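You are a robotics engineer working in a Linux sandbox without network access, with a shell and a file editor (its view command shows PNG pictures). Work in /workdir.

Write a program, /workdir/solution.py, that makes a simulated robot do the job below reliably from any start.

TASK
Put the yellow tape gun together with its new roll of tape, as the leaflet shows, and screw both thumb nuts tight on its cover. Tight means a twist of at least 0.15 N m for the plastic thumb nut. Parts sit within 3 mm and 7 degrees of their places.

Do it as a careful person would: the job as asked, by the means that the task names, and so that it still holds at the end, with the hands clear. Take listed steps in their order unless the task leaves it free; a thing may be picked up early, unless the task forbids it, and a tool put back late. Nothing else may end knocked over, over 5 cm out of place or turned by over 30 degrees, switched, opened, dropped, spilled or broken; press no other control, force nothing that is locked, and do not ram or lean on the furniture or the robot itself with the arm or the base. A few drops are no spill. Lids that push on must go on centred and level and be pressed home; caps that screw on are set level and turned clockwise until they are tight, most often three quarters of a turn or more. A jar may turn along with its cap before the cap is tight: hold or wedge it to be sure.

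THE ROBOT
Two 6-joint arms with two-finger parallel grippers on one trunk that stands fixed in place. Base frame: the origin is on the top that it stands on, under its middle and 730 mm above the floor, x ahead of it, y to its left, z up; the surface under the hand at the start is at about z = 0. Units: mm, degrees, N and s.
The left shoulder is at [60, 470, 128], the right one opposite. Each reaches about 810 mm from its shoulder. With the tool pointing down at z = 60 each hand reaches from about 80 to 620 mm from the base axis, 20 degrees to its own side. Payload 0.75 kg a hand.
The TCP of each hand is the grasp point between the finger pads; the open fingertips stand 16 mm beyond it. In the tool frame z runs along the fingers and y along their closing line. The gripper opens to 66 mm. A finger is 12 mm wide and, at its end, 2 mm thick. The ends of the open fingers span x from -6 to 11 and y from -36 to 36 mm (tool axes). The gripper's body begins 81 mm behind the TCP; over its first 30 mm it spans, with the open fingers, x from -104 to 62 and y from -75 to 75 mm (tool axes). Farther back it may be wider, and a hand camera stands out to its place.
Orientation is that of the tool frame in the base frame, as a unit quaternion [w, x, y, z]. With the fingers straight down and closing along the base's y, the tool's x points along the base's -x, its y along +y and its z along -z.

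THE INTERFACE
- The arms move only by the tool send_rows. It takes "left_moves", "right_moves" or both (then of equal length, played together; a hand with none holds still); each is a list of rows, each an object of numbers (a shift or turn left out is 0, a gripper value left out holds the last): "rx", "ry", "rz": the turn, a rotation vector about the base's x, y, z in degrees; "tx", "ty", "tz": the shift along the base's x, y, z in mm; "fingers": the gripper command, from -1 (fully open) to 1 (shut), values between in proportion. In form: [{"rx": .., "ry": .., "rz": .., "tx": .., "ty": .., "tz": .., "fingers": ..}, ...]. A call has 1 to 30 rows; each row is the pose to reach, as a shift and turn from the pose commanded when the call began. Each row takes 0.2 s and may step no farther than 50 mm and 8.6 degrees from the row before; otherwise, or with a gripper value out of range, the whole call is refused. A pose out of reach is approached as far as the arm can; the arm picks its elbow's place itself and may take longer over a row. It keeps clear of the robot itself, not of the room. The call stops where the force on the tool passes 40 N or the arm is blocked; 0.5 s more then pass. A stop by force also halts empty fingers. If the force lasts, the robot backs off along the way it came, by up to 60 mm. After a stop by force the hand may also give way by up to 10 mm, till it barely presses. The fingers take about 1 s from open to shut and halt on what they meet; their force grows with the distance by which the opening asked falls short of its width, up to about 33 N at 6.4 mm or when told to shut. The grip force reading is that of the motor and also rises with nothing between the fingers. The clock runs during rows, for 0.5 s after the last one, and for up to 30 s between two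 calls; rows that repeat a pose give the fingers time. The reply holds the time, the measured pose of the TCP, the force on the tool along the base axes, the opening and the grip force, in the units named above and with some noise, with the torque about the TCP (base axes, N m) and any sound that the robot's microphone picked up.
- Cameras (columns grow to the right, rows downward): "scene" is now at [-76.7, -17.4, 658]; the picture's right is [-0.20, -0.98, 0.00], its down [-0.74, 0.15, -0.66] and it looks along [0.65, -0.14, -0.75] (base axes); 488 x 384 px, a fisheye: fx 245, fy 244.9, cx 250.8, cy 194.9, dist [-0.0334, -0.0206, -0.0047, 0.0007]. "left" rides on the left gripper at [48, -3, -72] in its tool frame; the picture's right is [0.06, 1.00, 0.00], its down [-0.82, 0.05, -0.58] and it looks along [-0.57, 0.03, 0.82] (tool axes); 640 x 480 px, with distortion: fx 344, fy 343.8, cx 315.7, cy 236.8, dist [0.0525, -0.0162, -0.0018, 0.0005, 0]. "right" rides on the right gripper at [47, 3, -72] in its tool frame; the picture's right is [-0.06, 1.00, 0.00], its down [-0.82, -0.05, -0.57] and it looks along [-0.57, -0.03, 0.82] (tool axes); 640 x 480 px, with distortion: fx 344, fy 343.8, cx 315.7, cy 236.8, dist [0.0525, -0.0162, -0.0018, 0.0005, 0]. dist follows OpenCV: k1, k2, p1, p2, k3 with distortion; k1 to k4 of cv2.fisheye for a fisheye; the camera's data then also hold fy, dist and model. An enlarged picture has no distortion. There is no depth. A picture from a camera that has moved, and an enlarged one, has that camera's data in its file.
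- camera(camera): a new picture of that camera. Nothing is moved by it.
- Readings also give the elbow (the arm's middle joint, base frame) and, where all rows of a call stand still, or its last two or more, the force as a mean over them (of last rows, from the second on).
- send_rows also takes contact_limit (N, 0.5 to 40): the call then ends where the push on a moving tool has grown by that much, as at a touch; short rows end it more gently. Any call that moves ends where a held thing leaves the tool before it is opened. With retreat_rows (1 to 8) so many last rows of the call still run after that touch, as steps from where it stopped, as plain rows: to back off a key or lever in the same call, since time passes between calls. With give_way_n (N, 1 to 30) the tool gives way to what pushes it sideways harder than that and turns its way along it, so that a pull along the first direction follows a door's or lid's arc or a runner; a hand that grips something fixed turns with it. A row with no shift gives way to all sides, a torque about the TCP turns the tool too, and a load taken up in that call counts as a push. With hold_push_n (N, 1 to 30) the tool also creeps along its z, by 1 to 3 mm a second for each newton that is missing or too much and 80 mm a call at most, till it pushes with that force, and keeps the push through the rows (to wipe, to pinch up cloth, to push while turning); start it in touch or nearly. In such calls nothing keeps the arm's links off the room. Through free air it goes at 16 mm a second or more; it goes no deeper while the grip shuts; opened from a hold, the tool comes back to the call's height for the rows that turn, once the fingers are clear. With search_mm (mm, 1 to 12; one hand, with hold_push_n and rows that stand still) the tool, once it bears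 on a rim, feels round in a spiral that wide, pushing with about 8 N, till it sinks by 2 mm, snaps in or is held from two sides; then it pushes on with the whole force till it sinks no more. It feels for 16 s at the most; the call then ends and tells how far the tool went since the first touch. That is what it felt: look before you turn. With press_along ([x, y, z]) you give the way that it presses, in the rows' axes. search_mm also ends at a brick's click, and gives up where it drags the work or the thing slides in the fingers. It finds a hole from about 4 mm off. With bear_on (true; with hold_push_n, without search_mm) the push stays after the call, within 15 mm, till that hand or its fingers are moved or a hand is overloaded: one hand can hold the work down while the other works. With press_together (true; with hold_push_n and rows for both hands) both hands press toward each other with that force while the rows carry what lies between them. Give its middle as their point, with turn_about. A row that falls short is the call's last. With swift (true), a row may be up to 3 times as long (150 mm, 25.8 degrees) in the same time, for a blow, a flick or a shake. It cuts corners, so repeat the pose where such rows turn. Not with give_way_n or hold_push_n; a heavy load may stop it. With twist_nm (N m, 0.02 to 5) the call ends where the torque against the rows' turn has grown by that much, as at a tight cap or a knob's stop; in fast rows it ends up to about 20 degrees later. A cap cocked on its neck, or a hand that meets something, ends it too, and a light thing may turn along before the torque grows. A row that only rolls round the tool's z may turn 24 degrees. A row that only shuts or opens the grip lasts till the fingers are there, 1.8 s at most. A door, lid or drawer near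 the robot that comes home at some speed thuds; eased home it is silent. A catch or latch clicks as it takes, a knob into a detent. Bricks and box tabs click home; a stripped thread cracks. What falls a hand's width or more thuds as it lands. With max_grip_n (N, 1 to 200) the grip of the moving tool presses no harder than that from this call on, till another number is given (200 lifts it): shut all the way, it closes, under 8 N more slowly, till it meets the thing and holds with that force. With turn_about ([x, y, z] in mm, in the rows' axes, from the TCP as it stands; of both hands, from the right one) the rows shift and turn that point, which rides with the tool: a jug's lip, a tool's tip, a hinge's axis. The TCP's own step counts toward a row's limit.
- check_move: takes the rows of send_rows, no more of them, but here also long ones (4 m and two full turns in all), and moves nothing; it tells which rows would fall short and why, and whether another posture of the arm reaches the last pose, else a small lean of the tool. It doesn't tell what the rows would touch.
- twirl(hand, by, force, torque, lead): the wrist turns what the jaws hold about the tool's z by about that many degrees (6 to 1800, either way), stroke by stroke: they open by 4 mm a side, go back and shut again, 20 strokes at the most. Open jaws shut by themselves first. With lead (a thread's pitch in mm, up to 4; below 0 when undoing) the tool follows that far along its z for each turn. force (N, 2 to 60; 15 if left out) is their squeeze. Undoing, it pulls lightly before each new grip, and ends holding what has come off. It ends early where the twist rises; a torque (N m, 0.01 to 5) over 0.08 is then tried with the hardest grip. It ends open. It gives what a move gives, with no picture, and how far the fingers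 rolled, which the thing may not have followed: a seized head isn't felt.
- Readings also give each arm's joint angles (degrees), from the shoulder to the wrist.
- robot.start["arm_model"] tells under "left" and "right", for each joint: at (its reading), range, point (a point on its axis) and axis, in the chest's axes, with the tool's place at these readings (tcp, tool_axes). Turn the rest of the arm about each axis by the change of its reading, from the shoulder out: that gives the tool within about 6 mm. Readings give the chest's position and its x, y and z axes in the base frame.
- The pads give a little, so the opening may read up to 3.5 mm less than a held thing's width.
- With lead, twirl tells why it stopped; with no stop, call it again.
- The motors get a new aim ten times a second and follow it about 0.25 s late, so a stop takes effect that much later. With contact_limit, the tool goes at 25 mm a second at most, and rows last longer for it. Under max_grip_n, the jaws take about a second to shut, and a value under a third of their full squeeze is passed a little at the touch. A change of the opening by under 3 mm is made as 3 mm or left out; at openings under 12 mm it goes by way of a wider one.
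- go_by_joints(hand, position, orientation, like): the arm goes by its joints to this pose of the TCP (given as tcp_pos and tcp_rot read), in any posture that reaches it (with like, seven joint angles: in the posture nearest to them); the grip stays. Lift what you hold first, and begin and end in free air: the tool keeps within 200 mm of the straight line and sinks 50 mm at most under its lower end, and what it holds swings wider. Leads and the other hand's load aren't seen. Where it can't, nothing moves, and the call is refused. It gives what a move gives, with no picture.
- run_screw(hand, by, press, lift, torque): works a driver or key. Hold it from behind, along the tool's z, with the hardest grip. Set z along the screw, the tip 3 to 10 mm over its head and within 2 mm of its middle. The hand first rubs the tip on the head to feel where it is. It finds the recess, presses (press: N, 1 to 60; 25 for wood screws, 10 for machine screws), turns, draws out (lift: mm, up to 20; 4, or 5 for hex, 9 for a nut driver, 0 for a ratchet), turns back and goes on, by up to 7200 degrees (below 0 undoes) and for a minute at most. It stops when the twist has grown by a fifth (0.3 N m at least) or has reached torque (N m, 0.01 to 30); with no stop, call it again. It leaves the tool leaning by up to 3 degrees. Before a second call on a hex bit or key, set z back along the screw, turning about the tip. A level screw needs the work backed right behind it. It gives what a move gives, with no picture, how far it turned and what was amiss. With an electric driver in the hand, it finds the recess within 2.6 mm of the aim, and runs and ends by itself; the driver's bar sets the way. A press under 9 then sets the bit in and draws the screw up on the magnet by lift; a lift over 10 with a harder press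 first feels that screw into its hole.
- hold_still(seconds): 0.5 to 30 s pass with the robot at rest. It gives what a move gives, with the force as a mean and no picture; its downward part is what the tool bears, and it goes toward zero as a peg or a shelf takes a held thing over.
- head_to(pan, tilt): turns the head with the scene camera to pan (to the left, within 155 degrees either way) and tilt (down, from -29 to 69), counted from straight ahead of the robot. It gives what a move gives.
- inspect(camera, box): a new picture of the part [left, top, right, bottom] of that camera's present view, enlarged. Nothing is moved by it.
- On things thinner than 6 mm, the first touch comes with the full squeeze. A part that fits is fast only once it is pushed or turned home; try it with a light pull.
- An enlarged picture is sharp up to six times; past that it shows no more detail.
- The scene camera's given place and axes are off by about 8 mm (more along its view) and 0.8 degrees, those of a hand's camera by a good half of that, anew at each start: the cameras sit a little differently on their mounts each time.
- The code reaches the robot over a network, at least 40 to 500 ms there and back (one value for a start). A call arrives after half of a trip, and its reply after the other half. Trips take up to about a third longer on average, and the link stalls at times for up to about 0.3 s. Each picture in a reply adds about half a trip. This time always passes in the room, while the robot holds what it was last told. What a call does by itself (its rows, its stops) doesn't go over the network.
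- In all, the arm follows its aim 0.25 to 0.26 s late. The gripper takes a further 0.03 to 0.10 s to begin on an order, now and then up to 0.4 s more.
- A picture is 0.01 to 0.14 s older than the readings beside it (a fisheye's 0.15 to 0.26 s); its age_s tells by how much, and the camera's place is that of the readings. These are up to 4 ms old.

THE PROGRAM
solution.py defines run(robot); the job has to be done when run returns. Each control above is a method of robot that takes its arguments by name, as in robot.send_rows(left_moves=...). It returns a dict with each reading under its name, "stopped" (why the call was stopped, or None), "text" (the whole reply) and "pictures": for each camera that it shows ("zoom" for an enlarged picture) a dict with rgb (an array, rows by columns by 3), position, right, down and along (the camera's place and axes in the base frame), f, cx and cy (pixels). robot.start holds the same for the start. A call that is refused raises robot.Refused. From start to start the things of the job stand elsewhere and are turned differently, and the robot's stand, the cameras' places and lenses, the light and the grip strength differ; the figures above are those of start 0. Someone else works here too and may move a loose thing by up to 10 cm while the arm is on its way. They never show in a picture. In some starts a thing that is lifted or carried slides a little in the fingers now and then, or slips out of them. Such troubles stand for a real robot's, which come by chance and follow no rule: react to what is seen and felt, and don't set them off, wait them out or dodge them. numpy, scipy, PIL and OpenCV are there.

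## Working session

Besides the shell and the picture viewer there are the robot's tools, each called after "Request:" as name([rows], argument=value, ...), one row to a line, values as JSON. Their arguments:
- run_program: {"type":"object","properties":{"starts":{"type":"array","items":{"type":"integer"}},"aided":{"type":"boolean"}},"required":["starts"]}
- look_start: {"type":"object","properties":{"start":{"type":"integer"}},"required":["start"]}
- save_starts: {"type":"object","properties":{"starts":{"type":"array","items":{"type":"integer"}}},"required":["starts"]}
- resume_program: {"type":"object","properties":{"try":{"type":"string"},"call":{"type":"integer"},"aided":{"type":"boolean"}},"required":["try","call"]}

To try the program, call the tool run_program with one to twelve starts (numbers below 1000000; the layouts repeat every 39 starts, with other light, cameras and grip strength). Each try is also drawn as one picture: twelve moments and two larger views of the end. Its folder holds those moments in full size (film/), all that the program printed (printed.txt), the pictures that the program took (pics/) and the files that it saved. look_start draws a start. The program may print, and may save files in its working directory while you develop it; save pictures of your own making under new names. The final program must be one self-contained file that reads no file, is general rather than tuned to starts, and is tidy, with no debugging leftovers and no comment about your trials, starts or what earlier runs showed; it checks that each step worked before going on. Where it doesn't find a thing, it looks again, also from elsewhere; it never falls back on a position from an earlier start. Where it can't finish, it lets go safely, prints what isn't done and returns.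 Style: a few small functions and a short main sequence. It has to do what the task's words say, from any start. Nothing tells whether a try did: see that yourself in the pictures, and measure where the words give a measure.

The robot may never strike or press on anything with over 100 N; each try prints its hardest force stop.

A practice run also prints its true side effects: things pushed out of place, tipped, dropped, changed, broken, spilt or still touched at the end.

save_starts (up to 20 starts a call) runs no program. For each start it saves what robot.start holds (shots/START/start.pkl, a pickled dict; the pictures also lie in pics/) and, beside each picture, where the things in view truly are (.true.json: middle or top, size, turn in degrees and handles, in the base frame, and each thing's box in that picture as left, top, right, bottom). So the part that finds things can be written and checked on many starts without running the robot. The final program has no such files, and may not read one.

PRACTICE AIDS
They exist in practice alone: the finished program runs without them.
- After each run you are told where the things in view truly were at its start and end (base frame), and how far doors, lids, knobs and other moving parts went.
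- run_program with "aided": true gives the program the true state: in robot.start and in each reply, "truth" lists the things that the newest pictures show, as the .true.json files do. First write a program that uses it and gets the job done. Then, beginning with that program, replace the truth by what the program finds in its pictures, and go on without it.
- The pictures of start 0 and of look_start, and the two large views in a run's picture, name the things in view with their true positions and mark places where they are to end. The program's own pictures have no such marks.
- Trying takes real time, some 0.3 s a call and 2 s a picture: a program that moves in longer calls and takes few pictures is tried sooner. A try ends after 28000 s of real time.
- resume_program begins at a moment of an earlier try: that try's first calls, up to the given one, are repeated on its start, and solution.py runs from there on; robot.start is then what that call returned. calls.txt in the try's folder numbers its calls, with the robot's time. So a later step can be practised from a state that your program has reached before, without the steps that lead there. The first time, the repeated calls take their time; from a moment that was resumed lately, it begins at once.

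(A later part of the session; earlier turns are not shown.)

```bash
cd /workdir; cat src/20_seeing.py src/30_board.py
```

```text
# ---------------------------------------------------------------- seeing

class Picture:
    """An undistorted picture and the pose of the camera that took it."""

    def __init__(self, shot, pose):
        self.rgb, self.pose = np.asarray(shot["rgb"], np.float32), pose
        self.focal, self.middle = shot["f"], np.array([shot["cx"], shot["cy"]])
        self.clear = np.pad(np.ones(np.subtract(self.rgb.shape[:2], 6), np.uint8), 3)

    @property
    def eye(self):
        return self.pose[:3, 3]

    def pixels(self, points):
        seen = (points - self.eye) @ self.pose[:3, :3]
        return seen[..., :2] / np.maximum(seen[..., 2:], 1) * self.focal + self.middle

    def rays(self, pixels):
        return unit((pixels - self.middle) / self.focal @ self.pose[:3, :2].T + self.pose[:3, 2])

    def sample(self, points, image=None):
        """The picture's colours, or the values of an image of its size, at points in space."""
        image = self.rgb if image is None else image
        pixels = self.pixels(points).astype(np.float32).reshape(-1, 2)
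        rows = np.resize(pixels, (len(pixels) // 1024 + 1, 1024, 2))
        values = cv2.remap(image, rows, None, cv2.INTER_LINEAR, borderMode=cv2.BORDER_REPLICATE)
        return values.reshape((-1,) + image.shape[2:])[:len(pixels)].reshape(points.shape[:-1] + image.shape[2:])

    def shows(self, points):
        return self.sample(points, self.clear) > 0

    def hide(self, corners):
        """Leave out what a convex thing covers."""
        hull = cv2.convexHull(self.pixels(corners).clip(-9999, 9999).astype(np.int32))
        cv2.fillConvexPoly(self.clear, hull, 0)
        cv2.polylines(self.clear, [hull], True, 0, 7)


class Camera:
    """A camera whose pose is known."""

    def __init__(self, robot, name):
        self.robot, self.name, self.lens = robot, name, robot.start["pictures"][name]

    def raw_pixels(self, points):
        seen = apply(inverse(self.camera_pose), points)
        flat = seen[:, :2] / np.maximum(seen[:, 2:], 1)
        if self.lens["model"] == "fisheye":
            angle = np.arctan(length(flat))
            flat = unit(flat) * (angle * np.polyval([*self.lens["dist"][::-1], 1], angle ** 2))[:, None]
        return flat * self.lens["f"] + [self.lens["cx"], self.lens["cy"]]

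    def look(self, centre=None, radius=0):
        """An enlarged picture of a ball in space, or else of the whole view."""
        size = np.array(self.lens["rgb"].shape[1::-1], float)
        low, high = np.zeros(2), size
        if centre is not None:
            pixels = self.raw_pixels(centre + radius * unit(np.array(list(product((-1, 0, 1), repeat=3)))))
            low = pixels.min(0).clip(0, size - 30)
            high = pixels.max(0).clip(low + 30, size)
        reply = self.robot.inspect(camera=self.name, box=[*low.tolist(), *high.tolist()])
        return Picture(reply["pictures"]["zoom"], self.camera_pose)


def given_pose(shot):
    """A camera's pose in the base frame, as the robot believes it."""
    pose = shift(shot["position"])
    pose[:3, :3] = Rotation.from_matrix(np.c_[shot["right"], shot["down"], shot["along"]]).as_matrix()
    return pose


class Outline:
    """Edges at which the colour changes, given as chains of corners."""
    width, smear = 0.0, (-2, 0, 2)

    def __init__(self, chains, spacing):
        self.points, self.tangents = map(np.concatenate, zip(*(along(chain, spacing) for chain in chains)))

    def edges(self, eye):
        """The edges' points that an eye sees, and the edges' direction at each."""
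        return self.points, self.tangents

    def strength(self, profiles, spacing):
        """How plain an edge is at each place of the colour profiles."""
        return 5 * length(gaussian_filter1d(profiles, 2, axis=1, order=1)) / (length(profiles.mean(1))[:, None] + 40)


class Lines(Outline):
    """Bright lines of some width at the most."""
    smear = (-6, -3, 0, 3, 6)

    def __init__(self, chains, spacing, width):
        super().__init__(chains, spacing)
        self.width = width

    def strength(self, profiles, spacing):
        light = gaussian_filter1d(np.log(profiles.mean(2) + 12), max(1.2, 0.22 * self.width / spacing), axis=1)
        before, after = (np.roll(light, side * max(4, round(self.width / spacing)), 1) for side in (1, -1))
        strength = light - (before + after) / 2
        return strength * (abs(before - after) < 1.2 * strength)


def trace(shape, pose, picture, reach):
    """Seek a shape's edges near where they should be.

    Gives the shape's points that were found, the plane of sight in which each was found, and
    the number of points that were sought.
    """
    points, tangents = shape.edges(apply(inverse(pose), picture.eye))
    shown = picture.shows(apply(pose, points))
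    if not shown.any():
        return np.zeros((0, 3)), np.zeros((0, 4)), 0
    points, places, tangents = points[shown], apply(pose, points[shown]), rotate(pose, tangents[shown])
    across = unit(np.cross(tangents, places - picture.eye))
    spacing = 0.5 * np.median((places - picture.eye) @ picture.pose[:3, 2]) / picture.focal
    count, margin = max(3, round(reach / spacing)), max(6, round(1.4 * shape.width / spacing))
    offsets = np.arange(-count - margin, count + margin + 1) * spacing
    strips = places[:, None] + offsets[:, None] * across[:, None]
    profiles = np.mean([picture.sample(strips + k * spacing * tangents[:, None]) for k in shape.smear], 0)
    strength = shape.strength(profiles, spacing)[:, margin - 1:1 - margin]
    before, here, after = strength[:, :-2], strength[:, 1:-1], strength[:, 2:]
    offsets = offsets[margin:-margin]
    peaks = here * (here > before) * (here >= after)
    best = np.arange(len(points)), (peaks / (1 + 2 * (offsets / offsets[0]) ** 2)).argmax(1)
    bend = np.minimum(before[best] - 2 * here[best] + after[best], -1e-9)
    found = places + (offsets[best[1]] + spacing * (before[best] - after[best]) / (2 * bend))[:, None] * across
    normals = unit(np.cross(tangents, found - picture.eye))
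    plain = peaks[best] > 0.035
    return points[plain], np.c_[normals, -normals @ picture.eye][plain], len(points)


@dataclass
class Match:
    pose: np.ndarray
    share: float          # of the edge points sought, those found in their place
    count: int            # their number
    firmness: np.ndarray  # inverse covariance of the pose


def fit(shape, pose, pictures, doubt, reaches):
    """Move a shape onto its edges in the pictures; doubt is how far off its pose may be at first."""
    prior, belief = pose, np.diag(np.asarray(doubt, float) ** -2)
    for reach in reaches:
        points, planes, sought = zip(*(trace(shape, pose, picture, reach) for picture in pictures))
        points, planes = np.concatenate(points), np.concatenate(planes)
        for scale in np.geomspace(reach, reach / 4, 6):
            places = apply(pose, points)
            miss = dot(planes[:, :3], places) + planes[:, 3]
            slope = np.c_[planes[:, :3], np.radians(np.cross(places - pose[:3, 3], planes[:, :3]))]
            weighted = slope.T / (scale + miss ** 2 / scale) ** 2
            firmness = weighted @ slope + belief
            pose = nudge(pose, -np.linalg.solve(firmness, weighted @ miss + belief @ gap(prior, pose)))
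    count = int((abs(miss) < scale).sum())
    return Match(pose, count / max(sum(sought), 12), count, firmness)


def best_of(matches):
    return max(matches, key=lambda match: match.share)


def tint(rgb):
    """Colours as red against green, blue against green, and lightness, all as logarithms."""
    red, green, blue = np.moveaxis(np.log(rgb + 8), -1, 0)
    return np.stack([red - green, blue - green, (red + green + blue) / 3], -1)


def ground(centre, radius, spacing):
    """A level square of points."""
    steps = np.arange(-(radius // spacing), radius // spacing + 1) * spacing
    return centre + steps[:, None, None] * X + steps[None, :, None] * Y


# ---------------------------------------------------------------- the board and the gun's body

BOARD_HALF, BOARD_TOP = np.array([155.0, 390.0]), 11.0
GRID_X = np.arange(-150, 151, 25) + [0.12, -0.07, 0.11, -0.11, 0.07, -0.17, 0.01, 0.15, -0.08, -0.32, 0.2, -0.02, 0.14]
GRID_Y = np.arange(-375, 376, 25) + [
    0.12, 0.09, -0.27, 0.12, -0.07, 0.11, 0.05, 0.08, -0.28, 0.12, -0.01, 0.1, -0.03, 0.09, -0.22, 0.12,
    0.05, 0.09, -0.17, 0.07, -0.21, 0.04, 0.0, 0.37, -0.41, -0.09, 0.11, 0.21, -0.12, 0.19, -0.6]
RIM_TOP, WALL = 37.0, 3.26
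RIM = np.array([
    [-10.78, 108.54], [-18.93, 65.37], [-16.78, -20.9], [-13.22, -34.11], [-8.13, -43.64], [-1.59, -51.63],
    [7.01, -58.63], [19.21, -64.68], [34.25, -66.87], [45.37, -65.78], [55.05, -62.81], [64.03, -57.99],
    [71.95, -51.49], [78.41, -43.6], [96.32, -17.37], [99.19, -11.49], [100.62, -6.29], [101.17, -0.34],
    [100.39, 6.27], [80.46, 69.12], [76.95, 75.71], [70.98, 82.49], [18.58, 122.09]])
BODY_MIDDLE = np.array([38.0, 25.0, 25.0])
REEL_STUD, NOSE_STUD, IDLER_PIN, WINDING_PIN = (35.18, -14.67), (29.19, 89.34), (16.98, 24.48), (40.4, 47.98)
GUIDE_PIN, NOSE_PIN, GUARD_PINS = (-0.8, 63.34), (1.19, 121.34), ((82.15, -7.66), (82.15, 14.33))


def inset(chain, by):
    """A level chain of corners moved to its left."""
    forward = unit(np.diff(chain, axis=0))
    return chain + by * np.cross(Z, unit(np.r_[forward, forward[-1:]] + np.r_[forward[:1], forward]))


GRID = Lines([at_height([[x, GRID_Y[0]], [x, GRID_Y[-1]]], BOARD_TOP) for x in GRID_X]
             + [at_height([[GRID_X[0], y], [GRID_X[-1], y]], BOARD_TOP) for y in GRID_Y], 12.5, width=1.5)
BODY = Outline([at_height(RIM, RIM_TOP), inset(at_height(RIM, RIM_TOP), WALL)], 3.0)


def spot_body(picture, radius, headings):
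    """The board's rough pose, from the yellow patch that the body makes."""
    points = ground(BODY_MIDDLE, radius, 3.0)
    colour = tint(picture.sample(points))
    yellow = (-colour[..., 1] - 2 * abs(colour[..., 0] - 0.15)).clip(0, 0.7) * picture.shows(points)
    finds = []
    for angle in headings:
        outline = rotate(turn(Z, angle), at_height([*RIM, [8, 133], [-9, 131]], 0) - BODY_MIDDLE)[:, 1::-1] / 3.0 + 42
        stamp = cv2.fillPoly(np.zeros((85, 85), np.float32), [outline.round().astype(np.int32)], 1.0)
        _, score, _, (column, row) = cv2.minMaxLoc(cv2.matchTemplate(yellow, stamp, cv2.TM_CCOEFF))
        finds.append((score, shift(points[row + 42, column + 42]) @ turn(Z, angle) @ shift(-BODY_MIDDLE)))
    return max(finds, key=lambda find: find[0])[1]


def square_up(picture):
    """Turn a picture's pose till the straight lines in it run along the grid."""
    grey = cv2.equalizeHist(picture.rgb.mean(2).astype(np.uint8))
    ends = cv2.createLineSegmentDetector().detect(grey)[0].reshape(-1, 2, 2)
    ends = ends[length(ends[:, 0] - ends[:, 1]) > 15]
    normals = unit(np.cross(picture.rays(ends[:, 0]), picture.rays(ends[:, 1])))
    turns = np.array(list(product(range(-9, 10), range(-9, 10), range(-15, 16))))
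    miss = abs(turn(turns)[:, :2, :3] @ normals.T).min(1)
    score = np.exp(-(miss / 0.015) ** 2) @ length(ends[:, 0] - ends[:, 1]).clip(0, 50)
    picture.pose = nudge(picture.pose, np.r_[0, 0, 0, turns[score.argmax()]])


def anchor(pictures, reaches):
    """Correct the common pose of some pictures by the grid. The match is that of the camera."""
    match = fit(GRID, np.eye(4), pictures, [30, 30, 30, 3, 3, 3], reaches)
    for picture in pictures:
        picture.pose = inverse(match.pose) @ picture.pose
    lever = np.eye(6)
    lever[:3, 3:] = np.radians(np.cross(np.eye(3), pictures[0].eye))
    return Match(pictures[0].pose, match.share, match.count, lever.T @ match.firmness @ lever)


def find_body(picture, guess, reaches=(3, 1.5, 1)):
    return fit(BODY, guess, [picture], [2, 2, 0.3, 0.05, 0.05, 0.5], reaches)


def register(picture):
    """Correct a picture's rough pose by the grid, whose squares the gun's body tells apart."""
    square_up(picture)
    rough, matches = inverse(spot_body(picture, 270, [0])) @ picture.pose, []
    for x, y in product((-6.25, 6.25), repeat=2):
        picture.pose = shift([x, y, 0]) @ rough
        matches.append(anchor([picture], (10, 5, 2)))
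    picture.pose = best_of(matches).pose
    body = best_of(find_body(picture, shift([x, y, 0]), (2.5,)) for x, y in product(range(-50, 51, 25), repeat=2))
    picture.pose = shift(-25 * (body.pose[:3, 3] / 25).round()) @ picture.pose
    return body.share > 0.6
```

```bash
cd /workdir; cat src/35_parts.py; cat dev/drv.py dev/main.py
```

```text
# ---------------------------------------------------------------- the parts

@dataclass
class Block:
    """An upright cylinder, given by its radius, or box, given by its two half widths."""
    half: tuple
    low: float
    high: float
    middle: tuple = (0.0, 0.0)

    @property
    def round(self):
        return len(self.half) == 1

    def distance(self, points):
        flat = points[..., :2] - self.middle
        beside = length(flat) - self.half[0] if self.round else (abs(flat) - self.half).max(-1)
        return np.maximum(beside, np.maximum(self.low - points[..., 2], points[..., 2] - self.high))

    def chains(self):
        if self.round:
            return [ring(self.half[0], z, self.middle) for z in (self.low, self.high)]
        corners = np.array([[1, 1], [-1, 1], [-1, -1], [1, -1], [1, 1]]) * self.half + self.middle
        rims = at_height(corners, self.low), at_height(corners, self.high)
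        return [*rims, *np.stack(rims, 1)[:4]]


class Part(Outline):
    """A part, in a frame at the middle of its underside.

    grip is the block that the fingers take; seat is the part's place in the gun's body; entry is how
    high over the seat it meets its pin; period is the turn that leaves it alike, None if any does.
    """

    def __init__(self, name, colour, grip, chains, seat, entry, period=None, blocks=()):
        super().__init__(grip.chains() + chains, 1.5)
        self.name, self.colour, self.grip, self.blocks = name, np.array(colour), grip, [grip, *blocks]
        self.seat, self.entry, self.period = shift(seat), entry, period
        self.bulk = np.concatenate([along(chain, 5)[0] for block in self.blocks for chain in block.chains()])
        self.middle = self.bulk[:, 2].max() / 2 * Z
        self.radius = length(self.bulk - self.middle).max()

    def distance(self, points):
        return np.min([block.distance(points) for block in self.blocks], 0)

    def edges(self, eye):
        points, tangents, radius = self.points, self.tangents, self.grip.half[0]
        if self.grip.round and length(eye[:2]) > radius:
            aside = np.degrees(np.arccos(radius / length(eye[:2])))
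            flank = radius * X + np.arange(self.grip.low + 1, self.grip.high, 1.5)[:, None] * Z
            flanks = rotate(turn(Z, heading(eye) + np.array([aside, -aside])), flank).reshape(-1, 3)
            points, tangents = np.r_[points, flanks], np.r_[tangents, 0 * flanks + Z]
        sight = points + np.geomspace(1.5, 40, 9)[:, None, None] * unit(eye - points)
        seen = self.distance(sight).min(0) > -0.1
        return points[seen], tangents[seen]

    def spins(self):
        """Enough turns about its axis to tell how the part lies."""
        return np.linspace(0, self.period, max(3, round(self.period / 10)), endpoint=False) if self.period else [0]

    def refine(self, pose, picture):
        return fit(self, pose, [picture], [3, 3, 3, 5, 5, 5], (1.6, 1.2, 1.0, 1.0))


class Gear(Part):
    """A toothed disc with a tall hub. One tooth points along x."""

    def __init__(self, name, colour, teeth, hub, bore, seat, entry):
        pitch = 1.25 * teeth
        flank = np.array([[pitch - 3.25, -1.95, 6], [pitch, -1.68, 6], [pitch + 2.3, -0.65, 6]])
        outline = rotate(turn(Z, np.arange(teeth) * 360 / teeth), np.r_[flank, flank[::-1] * [1, -1, 1]]).reshape(-1, 3)
        super().__init__(name, colour, Block((hub,), 6, 19), [outline, ring(hub - 1.4, 21), ring(bore, 21)],
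                         seat, entry, 360 / teeth, [Block((pitch + 2.3,), 0, 6), Block((hub - 1.4,), 0, 21)])


class Haze(Outline):
    """The outline of a clear plate, which lies to the left of its chains and lightens what is behind it."""
    smear = Lines.smear

    def __init__(self, chains, thickness):
        super().__init__(chains, 2.0)
        self.thickness = thickness

    def edges(self, eye):
        averted = dot(np.cross(Z, self.tangents), eye - self.points) > 0
        return self.points + self.thickness * averted[:, None] * Z, self.tangents

    def strength(self, profiles, spacing):
        return 7 * gaussian_filter1d(np.log(profiles.min(2) + 25), 2, axis=1, order=1)


class Cover(Part):
    """The clear plate. It is found by its handle and measured by its rim and holes."""

    def __init__(self, name, colour, seat, entry):
        nose = [[12.4, 126], [8.2, 127.8], [0.7, 127.8], [-4.1, 124.8], [-8.3, 118.8]]
        chains = [at_height([*RIM[1:-1], *nose, RIM[1]], 0), *(ring(3.45, 0, stud)[::-1] for stud in (REEL_STUD, NOSE_STUD))]
        self.rim = Haze([chain - [*seat[:2], 0] for chain in chains], 3.0)
        super().__init__(name, colour, Block((7, 21), 3, 16), [], seat, entry, 180, [Block((60, 97.5), 0, 3, (6, -9))])
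        self.bulk = self.rim.points[::5]
        self.radius = length(self.bulk).max()

    def refine(self, pose, picture):
        pose = fit(self, pose, [picture], [3, 3, 1, 0.3, 0.3, 5], (1.6, 1.2)).pose
        return best_of(fit(self.rim, pose @ turn(Z, angle), [picture], [1, 1, 1, 1, 1, 2], (5, 3, 1.6, 1.6))
                       for angle in (0, 180))


def tube(name, colour, radius, bore, height, seat, entry):
    return Part(name, colour, Block((radius,), 0, height), Block((bore,), 0, height).chains(), seat, entry)


WHITE, PURPLE = (0.0, -0.1, 0.45), (0.4, 0.5, 0.0)
LARGE_GEAR = Gear("large gear", WHITE, 22, 12.0, 4.8, (*REEL_STUD, 15), 34)
IDLER = Gear("idler gear", (-0.5, 0.4, -0.3), 12, 7.0, 3.3, (*IDLER_PIN, 15), 16)
SMALL_GEAR = Gear("small gear", WHITE, 14, 8.5, 3.3, (*WINDING_PIN, 15), 16)
SPOOL = tube("take-up spool", (-0.55, -0.5, -0.9), 14.45, 8.85, 14.3, (*WINDING_PIN, 21), 15)
TAPE = tube("tape roll", (0.25, -0.5, 0.1), 27.0, 12.5, 12.5, (*REEL_STUD, 21), 15)
NOSE_ROLLER = tube("nose roller", (0.0, -0.05, -0.8), 10.55, 2.82, 19.0, (*NOSE_PIN, 15), 16)
GUIDE_ROLLER = tube("guide roller", (0.6, -0.65, -0.4), 7.0, 2.82, 19.0, (*GUIDE_PIN, 15), 16)
GUARD = Part("reel guard", (0.85, 0.0, 0.0), Block((7, 18), 0, 18),
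             [ring(2.95, z, (0, y)) for z in (0, 18) for y in (-11, 11)], (*np.mean(GUARD_PINS, 0), 14), 11, 180)
COVER = Cover("cover", (0.15, -0.75, 0.3), (35.2, 39.4, RIM_TOP), 12)
NUTS = [tube("thumb nut", PURPLE, 12.0, 3.3, 10.0, (*stud, RIM_TOP + 3), 9) for stud in (REEL_STUD, NOSE_STUD)]
PARTS = [LARGE_GEAR, IDLER, SMALL_GEAR, SPOOL, TAPE, NOSE_ROLLER, GUIDE_ROLLER, GUARD, COVER, *NUTS]
BOARD = Block(tuple(BOARD_HALF), 0, BOARD_TOP)


def edge_field(picture, cell):
    """For each cell of so many pixels, the way that an edge runs there, as a complex number at twice its angle."""
    light = np.log(cv2.resize(picture.rgb, None, fx=1 / cell, fy=1 / cell, interpolation=cv2.INTER_AREA) + 15)
    field = ((cv2.Sobel(light, -1, 0, 1) - 1j * cv2.Sobel(light, -1, 1, 0)) ** 2).sum(2)
    field *= cv2.resize(picture.clear, field.shape[::-1], interpolation=cv2.INTER_NEAREST) / (abs(field) + 0.2)
    return cv2.GaussianBlur(field.real, (0, 0), 0.7) + 1j * cv2.GaussianBlur(field.imag, (0, 0), 0.7)


def locate(part, picture, guesses, reach):
    """Slide each guessed pose across the picture, and refine those whose edges agree best."""
    depth = (apply(guesses[0], part.middle) - picture.eye) @ picture.pose[:3, 2]
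    cell = max(1.0, 0.6 * picture.focal / depth)
    count = round(reach * picture.focal / depth / cell)
    field = np.pad(edge_field(picture, cell), 2 * count + 1)
    slides = np.array([slide for slide in product(range(-count, count + 1), repeat=2) if np.hypot(*slide) <= count])
    strides, finds = [1, field.shape[1]], []
    for guess in guesses:
        points, tangents = part.edges(apply(inverse(guess), picture.eye))
        pixels, ahead = (picture.pixels(apply(guess, points + step * tangents)) for step in (0, 0.1))
        cells = ((pixels + 0.5) // cell + 2 * count + 1).clip(count, np.array(field.shape[::-1]) - count - 1)
        values = field.ravel()[(cells.astype(int) @ strides)[:, None] + slides @ strides]
        scores = (((unit(ahead - pixels) @ [1, -1j]) ** 2).astype(np.complex64) @ values).real / len(points)
        slide = picture.pose[:3, :2] @ slides[scores.argmax()] * cell / picture.focal
        finds.append((scores.max(), shift(slide * ((apply(guess, part.middle) - picture.eye) @ picture.pose[:3, 2])) @ guess))
    finds.sort(key=lambda find: -find[0])
    return best_of(part.refine(pose, picture) for _, pose in finds[:4])


def height_over_ground(points):
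    return np.minimum(points[..., 2], BOARD.distance(points))


def set_down(part, pose, way=-Z):
    """The pose moved along a way till the part rests on the board or the table."""
    poses = shift(np.arange(-50, 90, 0.5)[:, None] * way) @ pose
    return poses[(height_over_ground(apply(poses, part.bulk)).min(1) < 0.25).argmax()]


def attitudes(part, place):
    """The poses in which a part may lie at a place: upright, leaning on the board's edge, or toppled."""
    beyond = abs(place[:2]) - BOARD_HALF
    away = heading(np.sign(place) * np.eye(3)[beyond.argmax()])
    leans = [(0, 0)]
    if abs(beyond.max()) < part.radius + 10 and part is not COVER:
        leans += product((10, 17, 24, 32, 40), away + np.array([-30, 0, 30] if beyond.min() > -40 else [0]))
    poses = [turn(rotate(turn(Z, way), Y), tilt) @ turn(Z, spin) for (tilt, way), spin in product(leans, part.spins())]
    if part in (NOSE_ROLLER, GUIDE_ROLLER, GUARD):
        poses += [turn(Z, away + way) @ turn(Y, 90) for way in range(-90, 90, 10)]
    return shift(place) @ np.array(poses) @ shift(-part.middle)


"""development helpers round the program"""
import sys,time; sys.path.insert(0,'/workdir/dev')
import tg; from tg import *; from rec import Rec
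np.set_printoptions(precision=2,suppress=True,linewidth=200)
LOG=None
def log(*a):
    global LOG
    if LOG is None: LOG=open('log.txt','w')
    print(*a,file=LOG,flush=True)
def hook(robot):
    robot=Rec(robot)
    mv=Arm.move
    def move(s,goal,*a,**k):
        q0=s.joints; mv(s,goal,*a,**k); robot.note('move',name=s.name,q0=q0,goal=s.joints_for(goal),q=s.joints); log(robot.n,s.name,'move',goal[:3,3].round(0),'err',gap(goal,s.pose),'dq',s.joints-s.joints_for(goal))
    Arm.move=move
    ln=Arm.learn
    def learn(s,p,*a,**k):
        before=s.camera_pose; t=time.process_time(); ok=ln(s,p,*a,**k)
        log(robot.n,s.name,'learn',ok,'pred',gap(before,p.pose),'res',gap(s.camera_pose,p.pose),'mount',s.errors[1],round(time.process_time()-t,2)); return ok
    Arm.learn=learn
    lk=Camera.look
    def look(s,*a,**k):
        p=lk(s,*a,**k); p.n=robot.n; robot.note('look',pose=p.pose,name=s.name,tool=getattr(s,'pose',None),opening=getattr(s,'opening',None)); return p
    Camera.look=look
    def wrapf(name,fn,owner=tg):
        f=getattr(owner,name)
        def g(*a,**k):
            t=time.process_time(); r=f(*a,**k); log(robot.n,name,*fn(r,*a,**k),f'[{time.process_time()-t:.1f}s]'); return r
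        setattr(owner,name,g)
    tilt=lambda p:round(float(angle_between(p[:3,2],Z)),1)
    def loc(r,part,p,g,reach):
        robot.note('match',part=PARTS.index(part),pose=r.pose); return part.name,r.pose[:3,3],'tilt',tilt(r.pose),'share',round(r.share,2),r.count,'from guess',gap(g[len(g)//2],r.pose) if len(g) in(1,7) else ''
    wrapf('locate',loc)
    wrapf('settle',lambda r,part,m,p:(part.name,r[:3,3],tilt(r)))
    wrapf('plan_move',lambda r,arms,rel,part,pose,*a:('=====',part.name,r.arm.name,'final',r.final,'w',r.width,'target',r.target[:3,3],'q take',r.arm.joints_for(pose@r.grasp).round(),'q put',r.arm.joints_for(r.target@r.grasp).round(),'pitch',180-tilt(r.grasp)))
    wrapf('in_hand',lambda r,arm,part,held:(part.name,r[:3,3],'change',gap(held,r),'open',arm.opening))
    wrapf('steer',lambda r,s,held,goal:('left',gap(goal,s.pose@held)),Arm)
    def dip(r,s,held,h): return 'at',(s.pose@held)[:3,3],'wanted z',round(h,1)
    wrapf('dip',dip,Arm)
    wrapf('fingers',lambda r,s,o,**k:(o,s.opening),Arm)
    wrapf('find_seat',lambda r,s,arm,part:(r[:3,3],'body',gap(np.eye(4),s.body)),Job)
    wrapf('lower',lambda r,arm,part,held,seat:(gap(seat,arm.pose@held)[:3],))
    wrapf('follow_board',lambda r,s:(s.base[:3,3],s.camera_pose[:3,3]),Head)
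    wrapf('roll',lambda r,s,a:(round(a),'tq',s.torque,s.opening,s.pose[:3,3].round(1)),Arm)
    tg.print=lambda *a:log(robot.n,'PRINT',*a)
    tp=Job.bring
    def try_part(s,*a,**k): save(s,f'state{robot.n}.pkl'); log(robot.n,'STATE saved'); return tp(s,*a,**k)
    Job.bring=try_part
    return robot
import pickle
class P(pickle.Pickler):
    def persistent_id(s,o): return 'robot' if isinstance(o,Rec) else PARTS.index(o) if isinstance(o,Part) else None
def save(o,f):
    with open(f,'wb') as h: P(h).dump(o)
def restore(f,robot):
    class U(pickle.Unpickler):
        def persistent_load(s,i): return robot if i=='robot' else PARTS[i]
    return U(open(f,'rb')).load()
import sys; sys.path.insert(0,'/workdir/dev')
from drv import *
import traceback
def run(robot):
    robot=hook(robot)
    try: tg.run(robot)
    except Exception: log('PRINT',traceback.format_exc())
```

```bash
cd /workdir; for s in 0 22 10 5; do echo == $s; tail -n 6 runs/021_start$s/log.txt | cut -c1-260; tail -n 3 runs/021_start$s/calls.txt | cut -c1-700; done
```

```text
== 0
416 right move [71.  3. 90.] err [-155.25   11.85    6.4     1.53    0.37 -121.35] dq [  2.89  26.94 -50.47  46.66  73.84 101.71]
417 right learn True pred [-0.41  0.01 -0.11 -0.   -0.1  -0.06] res [-0.38  0.02 -0.08 -0.01 -0.09 -0.06] mount [-2.82  5.29  2.52  0.3  -0.28 -0.04] 0.04
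417 find_seat [82.21  4.71 13.81] body [-0.09  1.42  0.01 -0.01  0.01 -0.16] [0.1s]
418 locate reel guard [-89.71   5.05  73.62] tilt 1.1 share 0.99 126 from guess [-0.09 -0.05  0.06  0.07  0.11  0.31] [0.0s]
418 in_hand reel guard [-4.78 -0.01 25.08] change [ 0.11  0.04  0.02  0.12 -0.01 -0.31] open 35.1 [0.1s]
418 PRINT Stopped: row 1 steps farther than a row can; nothing moved. Not done: fit the reel guard, fit the cover, fit the thumb nut, fit the thumb nut, tighten the thumb nut, tighten the thumb nut
416 615.8 s send_rows
417 615.9 s inspect
418 616.2 s inspect
== 22
371 right move [72.  3. 92.] err [ -69.67   61.31    0.33    0.87   -0.   -140.29] dq [ -0.02  39.81 -71.76  34.82  73.15 127.75]
372 right learn True pred [-0.09  0.36 -0.06 -0.01 -0.06 -0.06] res [-0.11  0.25  0.01 -0.03 -0.03 -0.05] mount [-1.93  1.72  1.35  0.58  0.6  -0.06] 0.04
372 find_seat [82.13  2.74 13.92] body [-0.08 -0.65  0.   -0.    0.    0.11] [0.1s]
373 locate reel guard [-4.81 58.32 70.01] tilt 1.0 share 0.98 90 from guess [-0.33 -0.01 -0.47 -0.53  1.26 -0.4 ] [0.0s]
373 in_hand reel guard [-1.95  0.12 23.5 ] change [-0.25  0.12  0.25 -0.24  0.14  0.32] open 35.2 [0.1s]
373 PRINT Stopped: row 1 steps farther than a row can; nothing moved. Not done: fit the reel guard, fit the cover, fit the thumb nut, fit the thumb nut, tighten the thumb nut, tighten the thumb nut
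371 538.0 s send_rows
372 538.1 s inspect
373 538.4 s inspect
== 10
921 right move [30. 89. 59.] err [ 0.6   1.98  0.51  0.33 -0.12 -0.03] dq [ 0.05  0.11 -0.3   0.13 -0.15  0.04]
922 right move [30. 89. 59.] err [ 1.3  -0.72 -0.88  0.1  -0.02 -0.03] dq [-0.19  0.05  0.09  0.06 -0.23 -0.18]
923 right move [30. 89. 59.] err [ 0.89  1.58  1.31  0.22 -0.13  0.09] dq [ 0.02  0.1  -0.43  0.05  0.08 -0.08]
924 fingers 0 22.3 [0.0s]
925 fingers 28.3 28.3 [0.0s]
925 PRINT Stopped: row 1 steps farther than a row can; nothing moved. Not done: tighten the thumb nut
923 1400.2 s send_rows
924 1401.5 s send_rows
925 1402.9 s send_rows
== 5
592 right move [ 34. -15.  65.] err [ 0.79  0.97  1.63  0.37 -0.22  0.14] dq [-0.02 -0.13 -0.07  0.05 -0.22 -0.17]
593 right move [ 34. -15.  65.] err [-1.71 -1.72 -3.83 -0.46  0.55 -0.08] dq [-0.03  0.19  0.41  0.17  0.1   0.02]
594 right move [ 34. -15.  65.] err [ 1.49  1.67  1.94  0.26 -0.23 -0.09] dq [-0.01  0.16 -0.66 -0.03  0.16  0.09]
595 fingers 0 21.7 [0.0s]
596 fingers 27.7 27.7 [0.0s]
596 PRINT Stopped: row 1 steps farther than a row can; nothing moved. Not done: tighten the thumb nut, tighten the thumb nut
594 1011.0 s send_rows
595 1013.0 s send_rows
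596 1014.7 s send_rows
```

```bash
cd /workdir; grep -n "=====" runs/021_start0/log.txt | tail -n 3 | cut -c1-260; awk '$1>=400' runs/021_start0/log.txt | cut -c1-200 | head -40
```

```text
368:334 plan_move ===== guide roller right final True w 14.0 target [-0.18 63.64 14.98] q take [  68.   11.  115.   -3.   54. -110.] q put [  59.   42.   63.   -3.   75. -121.] pitch 0.0 [0.3s]
407:375 plan_move ===== reel guard right final True w 36 target [83.01  3.07 14.01] q take [59. 33. 93. 35. 73. 54.] q put [ 61.  31.  92. -52.  46. -88.] pitch 39.0 [0.1s]
434:400 plan_move ===== reel guard right final True w 36 target [83.01  3.07 14.01] q take [59. 33. 93. 35. 73. 54.] q put [ 61.  31.  92. -52.  46. -88.] pitch 39.0 [0.1s]
400 locate thumb nut [-65.79 168.59  13.85] tilt 0.9 share 0.83 90 from guess [ 0.21 -1.41 -1.15  0.61  0.64 -3.48] [0.0s]
400 settle thumb nut [-63.92 168.98  10.85] 0.0 [0.0s]
400 plan_move ===== reel guard right final True w 36 target [83.01  3.07 14.01] q take [59. 33. 93. 35. 73. 54.] q put [ 61.  31.  92. -52.  46. -88.] pitch 39.0 [0.1s]
401 right move [-130.   23.  105.] err [ 0.21  1.92 -2.01 -0.08 -0.3  -0.14] dq [ 0.19  0.3  -0.24 -0.17 -0.37  0.24]
402 right move [-140.   17.   55.] err [ 0.45 -0.12 -0.68 -0.1  -0.29 -0.07] dq [ 0.04 -0.03  0.07 -0.23 -0.23  0.12]
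403 right learn True pred [ 0.11 -0.09 -0.19 -0.06  0.05 -0.05] res [ 0.1  -0.06 -0.15 -0.04  0.06 -0.04] mount [-2.82  5.28  2.49  0.31 -0.28 -0.04] 0.03
404 locate reel guard [-178.54   25.42    0.09] tilt 0.0 share 1.0 158 from guess [ 0.24  0.34  0.15  0.06 -0.02  0.06] [0.0s]
404 settle reel guard [-178.54   25.41    0.09] 0.0 [0.0s]
405 fingers 48.0 48.1 [0.0s]
406 right move [-157.   21.   32.] err [ 1.23 -0.93 -1.07 -0.13 -0.11 -0.1 ] dq [-0.15  0.05  0.08 -0.16 -0.09 -0.01]
407 right move [-167.   23.   20.] err [ 8.94  0.36  4.79  0.18 -1.06 -1.2 ] dq [-0.76 -0.65 -0.41 -0.66 -0.22  0.89]
408 right move [-167.   23.   20.] err [ 2.75 -0.13  3.75  0.29 -0.39 -0.11] dq [-0.25 -0.5  -0.11 -0.25  0.13  0.09]
409 right move [-167.   23.   20.] err [ 2.66  0.77  3.25  0.26 -0.49 -0.48] dq [-0.18 -0.49 -0.06 -0.17 -0.19  0.38]
410 right move [-167.   23.   20.] err [ 0.43  0.5   2.66  0.25 -0.38  0.14] dq [ 0.07 -0.4  -0.05 -0.22 -0.01  0.06]
411 fingers 0 35.1 [0.0s]
412 right move [-167.   24.   68.] err [ 0.95  0.17 -3.35 -0.23 -0.12  0.24] dq [ 0.01  0.52 -0.25 -0.28 -0.05 -0.17]
413 right move [-130.   24.  105.] err [ 1.11 -0.34 -1.75 -0.22 -0.3   0.02] dq [-0.01  0.15 -0.04 -0.36 -0.14  0.03]
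416 right move [71.  3. 90.] err [-155.25   11.85    6.4     1.53    0.37 -121.35] dq [  2.89  26.94 -50.47  46.66  73.84 101.71]
417 right learn True pred [-0.41  0.01 -0.11 -0.   -0.1  -0.06] res [-0.38  0.02 -0.08 -0.01 -0.09 -0.06] mount [-2.82  5.29  2.52  0.3  -0.28 -0.04] 0.04
417 find_seat [82.21  4.71 13.81] body [-0.09  1.42  0.01 -0.01  0.01 -0.16] [0.1s]
418 locate reel guard [-89.71   5.05  73.62] tilt 1.1 share 0.99 126 from guess [-0.09 -0.05  0.06  0.07  0.11  0.31] [0.0s]
418 in_hand reel guard [-4.78 -0.01 25.08] change [ 0.11  0.04  0.02  0.12 -0.01 -0.31] open 35.1 [0.1s]
418 PRINT Stopped: row 1 steps farther than a row can; nothing moved. Not done: fit the reel guard, fit the cover, fit the thumb nut, fit the thumb nut, tighten the thumb nut, tighten the thumb nut
```

```bash
cd /workdir; grep -n "=====" runs/021_start22/log.txt | tail -n 1 | cut -c1-260; awk '$1>=362' runs/021_start22/log.txt | cut -c1-200 | head -20; echo; awk '$1>=583' runs/021_start5/log.txt | cut -c1-200
```

```text
381:358 plan_move ===== reel guard right final True w 36 target [81.76  2.87 14.03] q take [56. 44. 65. 28. 80. 73.] q put [  52.   25.   98.  -32.   45. -104.] pitch 28.0 [0.1s]
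362 locate reel guard [-86.61 142.19  11.16] tilt 0.2 share 0.99 157 from guess [ 0.34  0.09 -0.06  0.13 -0.17  0.36] [0.0s]
362 settle reel guard [-86.65 142.16  11.17] 0.0 [0.0s]
363 fingers 48.0 48.3 [0.0s]
364 right move [-71. 136.  47.] err [-0.92 -0.88  0.18 -0.01 -0.29  0.12] dq [ 0.11 -0.4   0.61 -0.22 -0.37 -0.12]
365 right move [-78. 139.  33.] err [-0.24  0.41 -0.25 -0.08 -0.27  0.26] dq [ 0.15  0.07 -0.17 -0.29  0.03 -0.02]
366 fingers 0 35.2 [0.0s]
367 right move [-78. 139.  78.] err [ 1.25 -0.22 -2.77 -0.24 -0.14  0.  ] dq [-0.04  0.34 -0.14 -0.25 -0.07 -0.03]
368 right move [-77. 139. 105.] err [ 0.52 -0.4  -1.29 -0.22 -0.04  0.02] dq [-0.02  0.16 -0.08 -0.16  0.08  0.02]
371 right move [72.  3. 92.] err [ -69.67   61.31    0.33    0.87   -0.   -140.29] dq [ -0.02  39.81 -71.76  34.82  73.15 127.75]
372 right learn True pred [-0.09  0.36 -0.06 -0.01 -0.06 -0.06] res [-0.11  0.25  0.01 -0.03 -0.03 -0.05] mount [-1.93  1.72  1.35  0.58  0.6  -0.06] 0.04
372 find_seat [82.13  2.74 13.92] body [-0.08 -0.65  0.   -0.    0.    0.11] [0.1s]
373 locate reel guard [-4.81 58.32 70.01] tilt 1.0 share 0.98 90 from guess [-0.33 -0.01 -0.47 -0.53  1.26 -0.4 ] [0.0s]
373 in_hand reel guard [-1.95  0.12 23.5 ] change [-0.25  0.12  0.25 -0.24  0.14  0.32] open 35.2 [0.1s]
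373 PRINT Stopped: row 1 steps farther than a row can; nothing moved. Not done: fit the reel guard, fit the cover, fit the thumb nut, fit the thumb nut, tighten the thumb nut, tighten the thumb nut

583 roll -4 tq -0.06 32.8 [ 36.5 -14.  106.1] [0.0s]
584 locate thumb nut [ 35.62 -13.22  46.85] tilt 0.9 share 0.88 92 from guess [-0.33  0.76  0.91  0.9  -0.19  0.06] [0.0s]
585 right move [ 35. -13.  66.] err [-0.67 -0.26 -0.63 -0.33  0.09  0.14] dq [ 0.09  0.15 -0.15 -0.12  0.32 -0.03]
586 fingers 0 21.7 [0.0s]
587 roll 270 tq 0.02 21.7 [ 34.8 -14.3  64.8] [0.0s]
588 fingers 33.0 32.8 [0.0s]
589 roll -274 tq -0.07 32.8 [ 35.7 -13.7  65.1] [0.0s]
590 locate thumb nut [ 34.66 -14.44  46.15] tilt 1.1 share 0.84 87 from guess [-0.96 -1.23 -0.7  -1.01 -0.32  0.08] [0.0s]
591 right move [ 34. -15.  65.] err [ 0.39  0.08 -1.25  0.02 -0.12 -0.2 ] dq [ 0.    0.05  0.15 -0.09 -0.29  0.22]
592 right move [ 34. -15.  65.] err [ 0.79  0.97  1.63  0.37 -0.22  0.14] dq [-0.02 -0.13 -0.07  0.05 -0.22 -0.17]
593 right move [ 34. -15.  65.] err [-1.71 -1.72 -3.83 -0.46  0.55 -0.08] dq [-0.03  0.19  0.41  0.17  0.1   0.02]
594 right move [ 34. -15.  65.] err [ 1.49  1.67  1.94  0.26 -0.23 -0.09] dq [-0.01  0.16 -0.66 -0.03  0.16  0.09]
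595 fingers 0 21.7 [0.0s]
596 fingers 27.7 27.7 [0.0s]
596 PRINT Stopped: row 1 steps farther than a row can; nothing moved. Not done: tighten the thumb nut, tighten the thumb nut
```

```bash
cd /workdir; ls runs/021_start10 runs/021_start10/film; grep -n "=====\|PRINT" runs/021_start10/log.txt | cut -c1-220
```

```text
runs/021_start10:
calls.txt
film
film.png
log.pkl
log.txt
pics
printed.txt
solution.py
state130.pkl
state174.pkl
state212.pkl
state239.pkl
state277.pkl
state305.pkl
state333.pkl
state360.pkl
state387.pkl
state414.pkl
state441.pkl
state45.pkl
state477.pkl
state520.pkl
state559.pkl
state591.pkl
state630.pkl
state660.pkl
state694.pkl
state743.pkl
state85.pkl

runs/021_start10/film:
00_0s.png
01_46s.png
02_86s.png
03_144s.png
04_233s.png
05_324s.png
06_497s.png
07_648s.png
08_803s.png
09_991s.png
10_1163s.png
11_1403s.png
59:62 plan_move ===== large gear right final True w 24.0 target [ 35.18 -14.67  15.  ] q take [ 57.  -6. 137.  -1.  49.  20.] q put [41. 21. 98. -1. 61. 15.] pitch 0.0 [0.3s]
110:101 plan_move ===== idler gear right final True w 14.0 target [16.89 24.52 15.01] q take [ 34. -16. 147.  -1.  49. 100.] q put [ 47.  23.  95.  -1.  62. -84.] pitch 0.0 [0.3s]
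161:145 plan_move ===== small gear right final True w 17.0 target [39.85 47.96 15.  ] q take [ -1.   1. 129.  -1.  51. 137.] q put [ 47.  28.  86.  -1.  66. -84.] pitch 0.0 [0.3s]
208:188 plan_move ===== take-up spool right final True w 28.9 target [40.22 47.68 21.  ] q take [-11.  24.  95.  -1.  61.  66.] q put [ 47.  29.  85.  -1.  66. -39.] pitch 0.0 [0.3s]
253:225 plan_move ===== tape roll right final True w 54.0 target [ 34.93 -15.36  20.96] q take [ -1.  15. 111.  -1.  55.  76.] q put [  41.   20.  100.   -1.   60. -105.] pitch 0.0 [0.3s]
267:239 PRINT Trying again: the right arm was stopped: stopped in row 8 (right hand): the held thing left the tool; the commanded pose is now the measured one.
284:252 plan_move ===== tape roll right final True w 54.0 target [ 34.93 -15.36  20.96] q take [  0.  15. 110.  -1.  55.   1.] q put [  41.   20.  100.   -1.   60. -105.] pitch 0.0 [0.3s]
327:289 plan_move ===== nose roller right final False w 21.1 target [-100.  170.   11.] q take [ 93.  52.  57. -39.  94.  95.] q put [ 88.  35.  92. -59.  66. -56.] pitch 51.0 [0.3s]
343:305 PRINT Trying again: something is in the way of the right hand.
358:317 plan_move ===== nose roller right final False w 21.1 target [-100.  170.   11.] q take [ 93.  47.  66. -39.  86. 101.] q put [ 88.  35.  92. -59.  66. -56.] pitch 51.0 [0.3s]
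374:333 PRINT Trying again: something is in the way of the right hand.
389:345 plan_move ===== nose roller left final False w 21.1 target [-100.  170.   11.] q take [ -96.   24.  112.   65.   46. -148.] q put [-89.  39.  86.  58.  66.  65.] pitch 51.0 [0.3s]
405:360 PRINT Trying again: something is in the way of the left hand.
420:372 plan_move ===== nose roller left final False w 21.1 target [-100.  170.   11.] q take [ -96.   24.  112.   65.   46. -148.] q put [-89.  39.  86.  58.  66.  65.] pitch 51.0 [0.3s]
436:387 PRINT Trying again: something is in the way of the left hand.
451:399 plan_move ===== nose roller left final False w 21.1 target [-100.  170.   11.] q take [ -96.   24.  112.   65.   46. -147.] q put [-89.  39.  86.  58.  66.  65.] pitch 51.0 [0.3s]
467:414 PRINT Trying again: something is in the way of the left hand.
482:426 plan_move ===== nose roller left final False w 21.1 target [-100.  170.   11.] q take [ -96.   24.  112.   65.   46. -148.] q put [-89.  39.  86.  58.  66.  65.] pitch 51.0 [0.3s]
498:441 PRINT Trying again: something is in the way of the left hand.
513:453 plan_move ===== nose roller left final False w 21.1 target [-100.  170.   11.] q take [ -96.   24.  112.   65.   46. -148.] q put [-89.  39.  86.  58.  66.  65.] pitch 51.0 [0.3s]
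551:489 plan_move ===== nose roller right final True w 21.1 target [  0.51 120.39  14.96] q take [68. 34. 77. -1. 69. 60.] q put [55. 35. 75. -1. 71. 29.] pitch 0.0 [0.3s]
592:531 plan_move ===== guide roller right final True w 14.0 target [-1.45 62.53 14.89] q take [ 58.  10. 116.  -1.  54. 138.] q put [  52.   25.   91.   -1.   64. -124.] pitch 0.0 [0.3s]
631:569 plan_move ===== reel guard right final False w 36 target [-100.  170.   11.] q take [ 95.  16. 123. -58.  46. -56.] q put [ 87.  35.  92. -59.  66. 123.] pitch 51.0 [0.1s]
662:601 plan_move ===== reel guard right final True w 36 target [81.95  2.3  13.99] q take [58. 45. 61. 23. 89. 59.] q put [  48.   19.  108.  -35.   39. -103.] pitch 28.0 [0.1s]
702:639 plan_move ===== cover left final False w 42 target [-120.  200.   11.] q take [-48.  33.  79.   2.  66. 107.] q put [-71.  31.  83.   2.  64. -68.] pitch 0.0 [0.1s]
731:669 plan_move ===== cover right final True w 42 target [34.78 38.44 37.  ] q take [71. 39. 69. -1. 72. 75.] q put [46. 25. 87. -1. 68. 50.] pitch 0.0 [0.1s]
766:702 plan_move ===== thumb nut right final True w 24.0 target [ 34.47 -15.39  39.93] q take [ 80.  36.  78.  12.  56. 133.] q put [ 33.  16. 104.  16.  57. 103.] pitch 15.0 [0.3s]
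800:750 plan_move ===== thumb nut left final True w 24.0 target [28.19 88.6  39.91] q take [-72.  21. 106.  28.  68.  51.] q put [ -57.   46.   55.  -17.   54. -137.] pitch 28.0 [0.3s]
975:925 PRINT Stopped: row 1 steps farther than a row can; nothing moved. Not done: tighten the thumb nut
```

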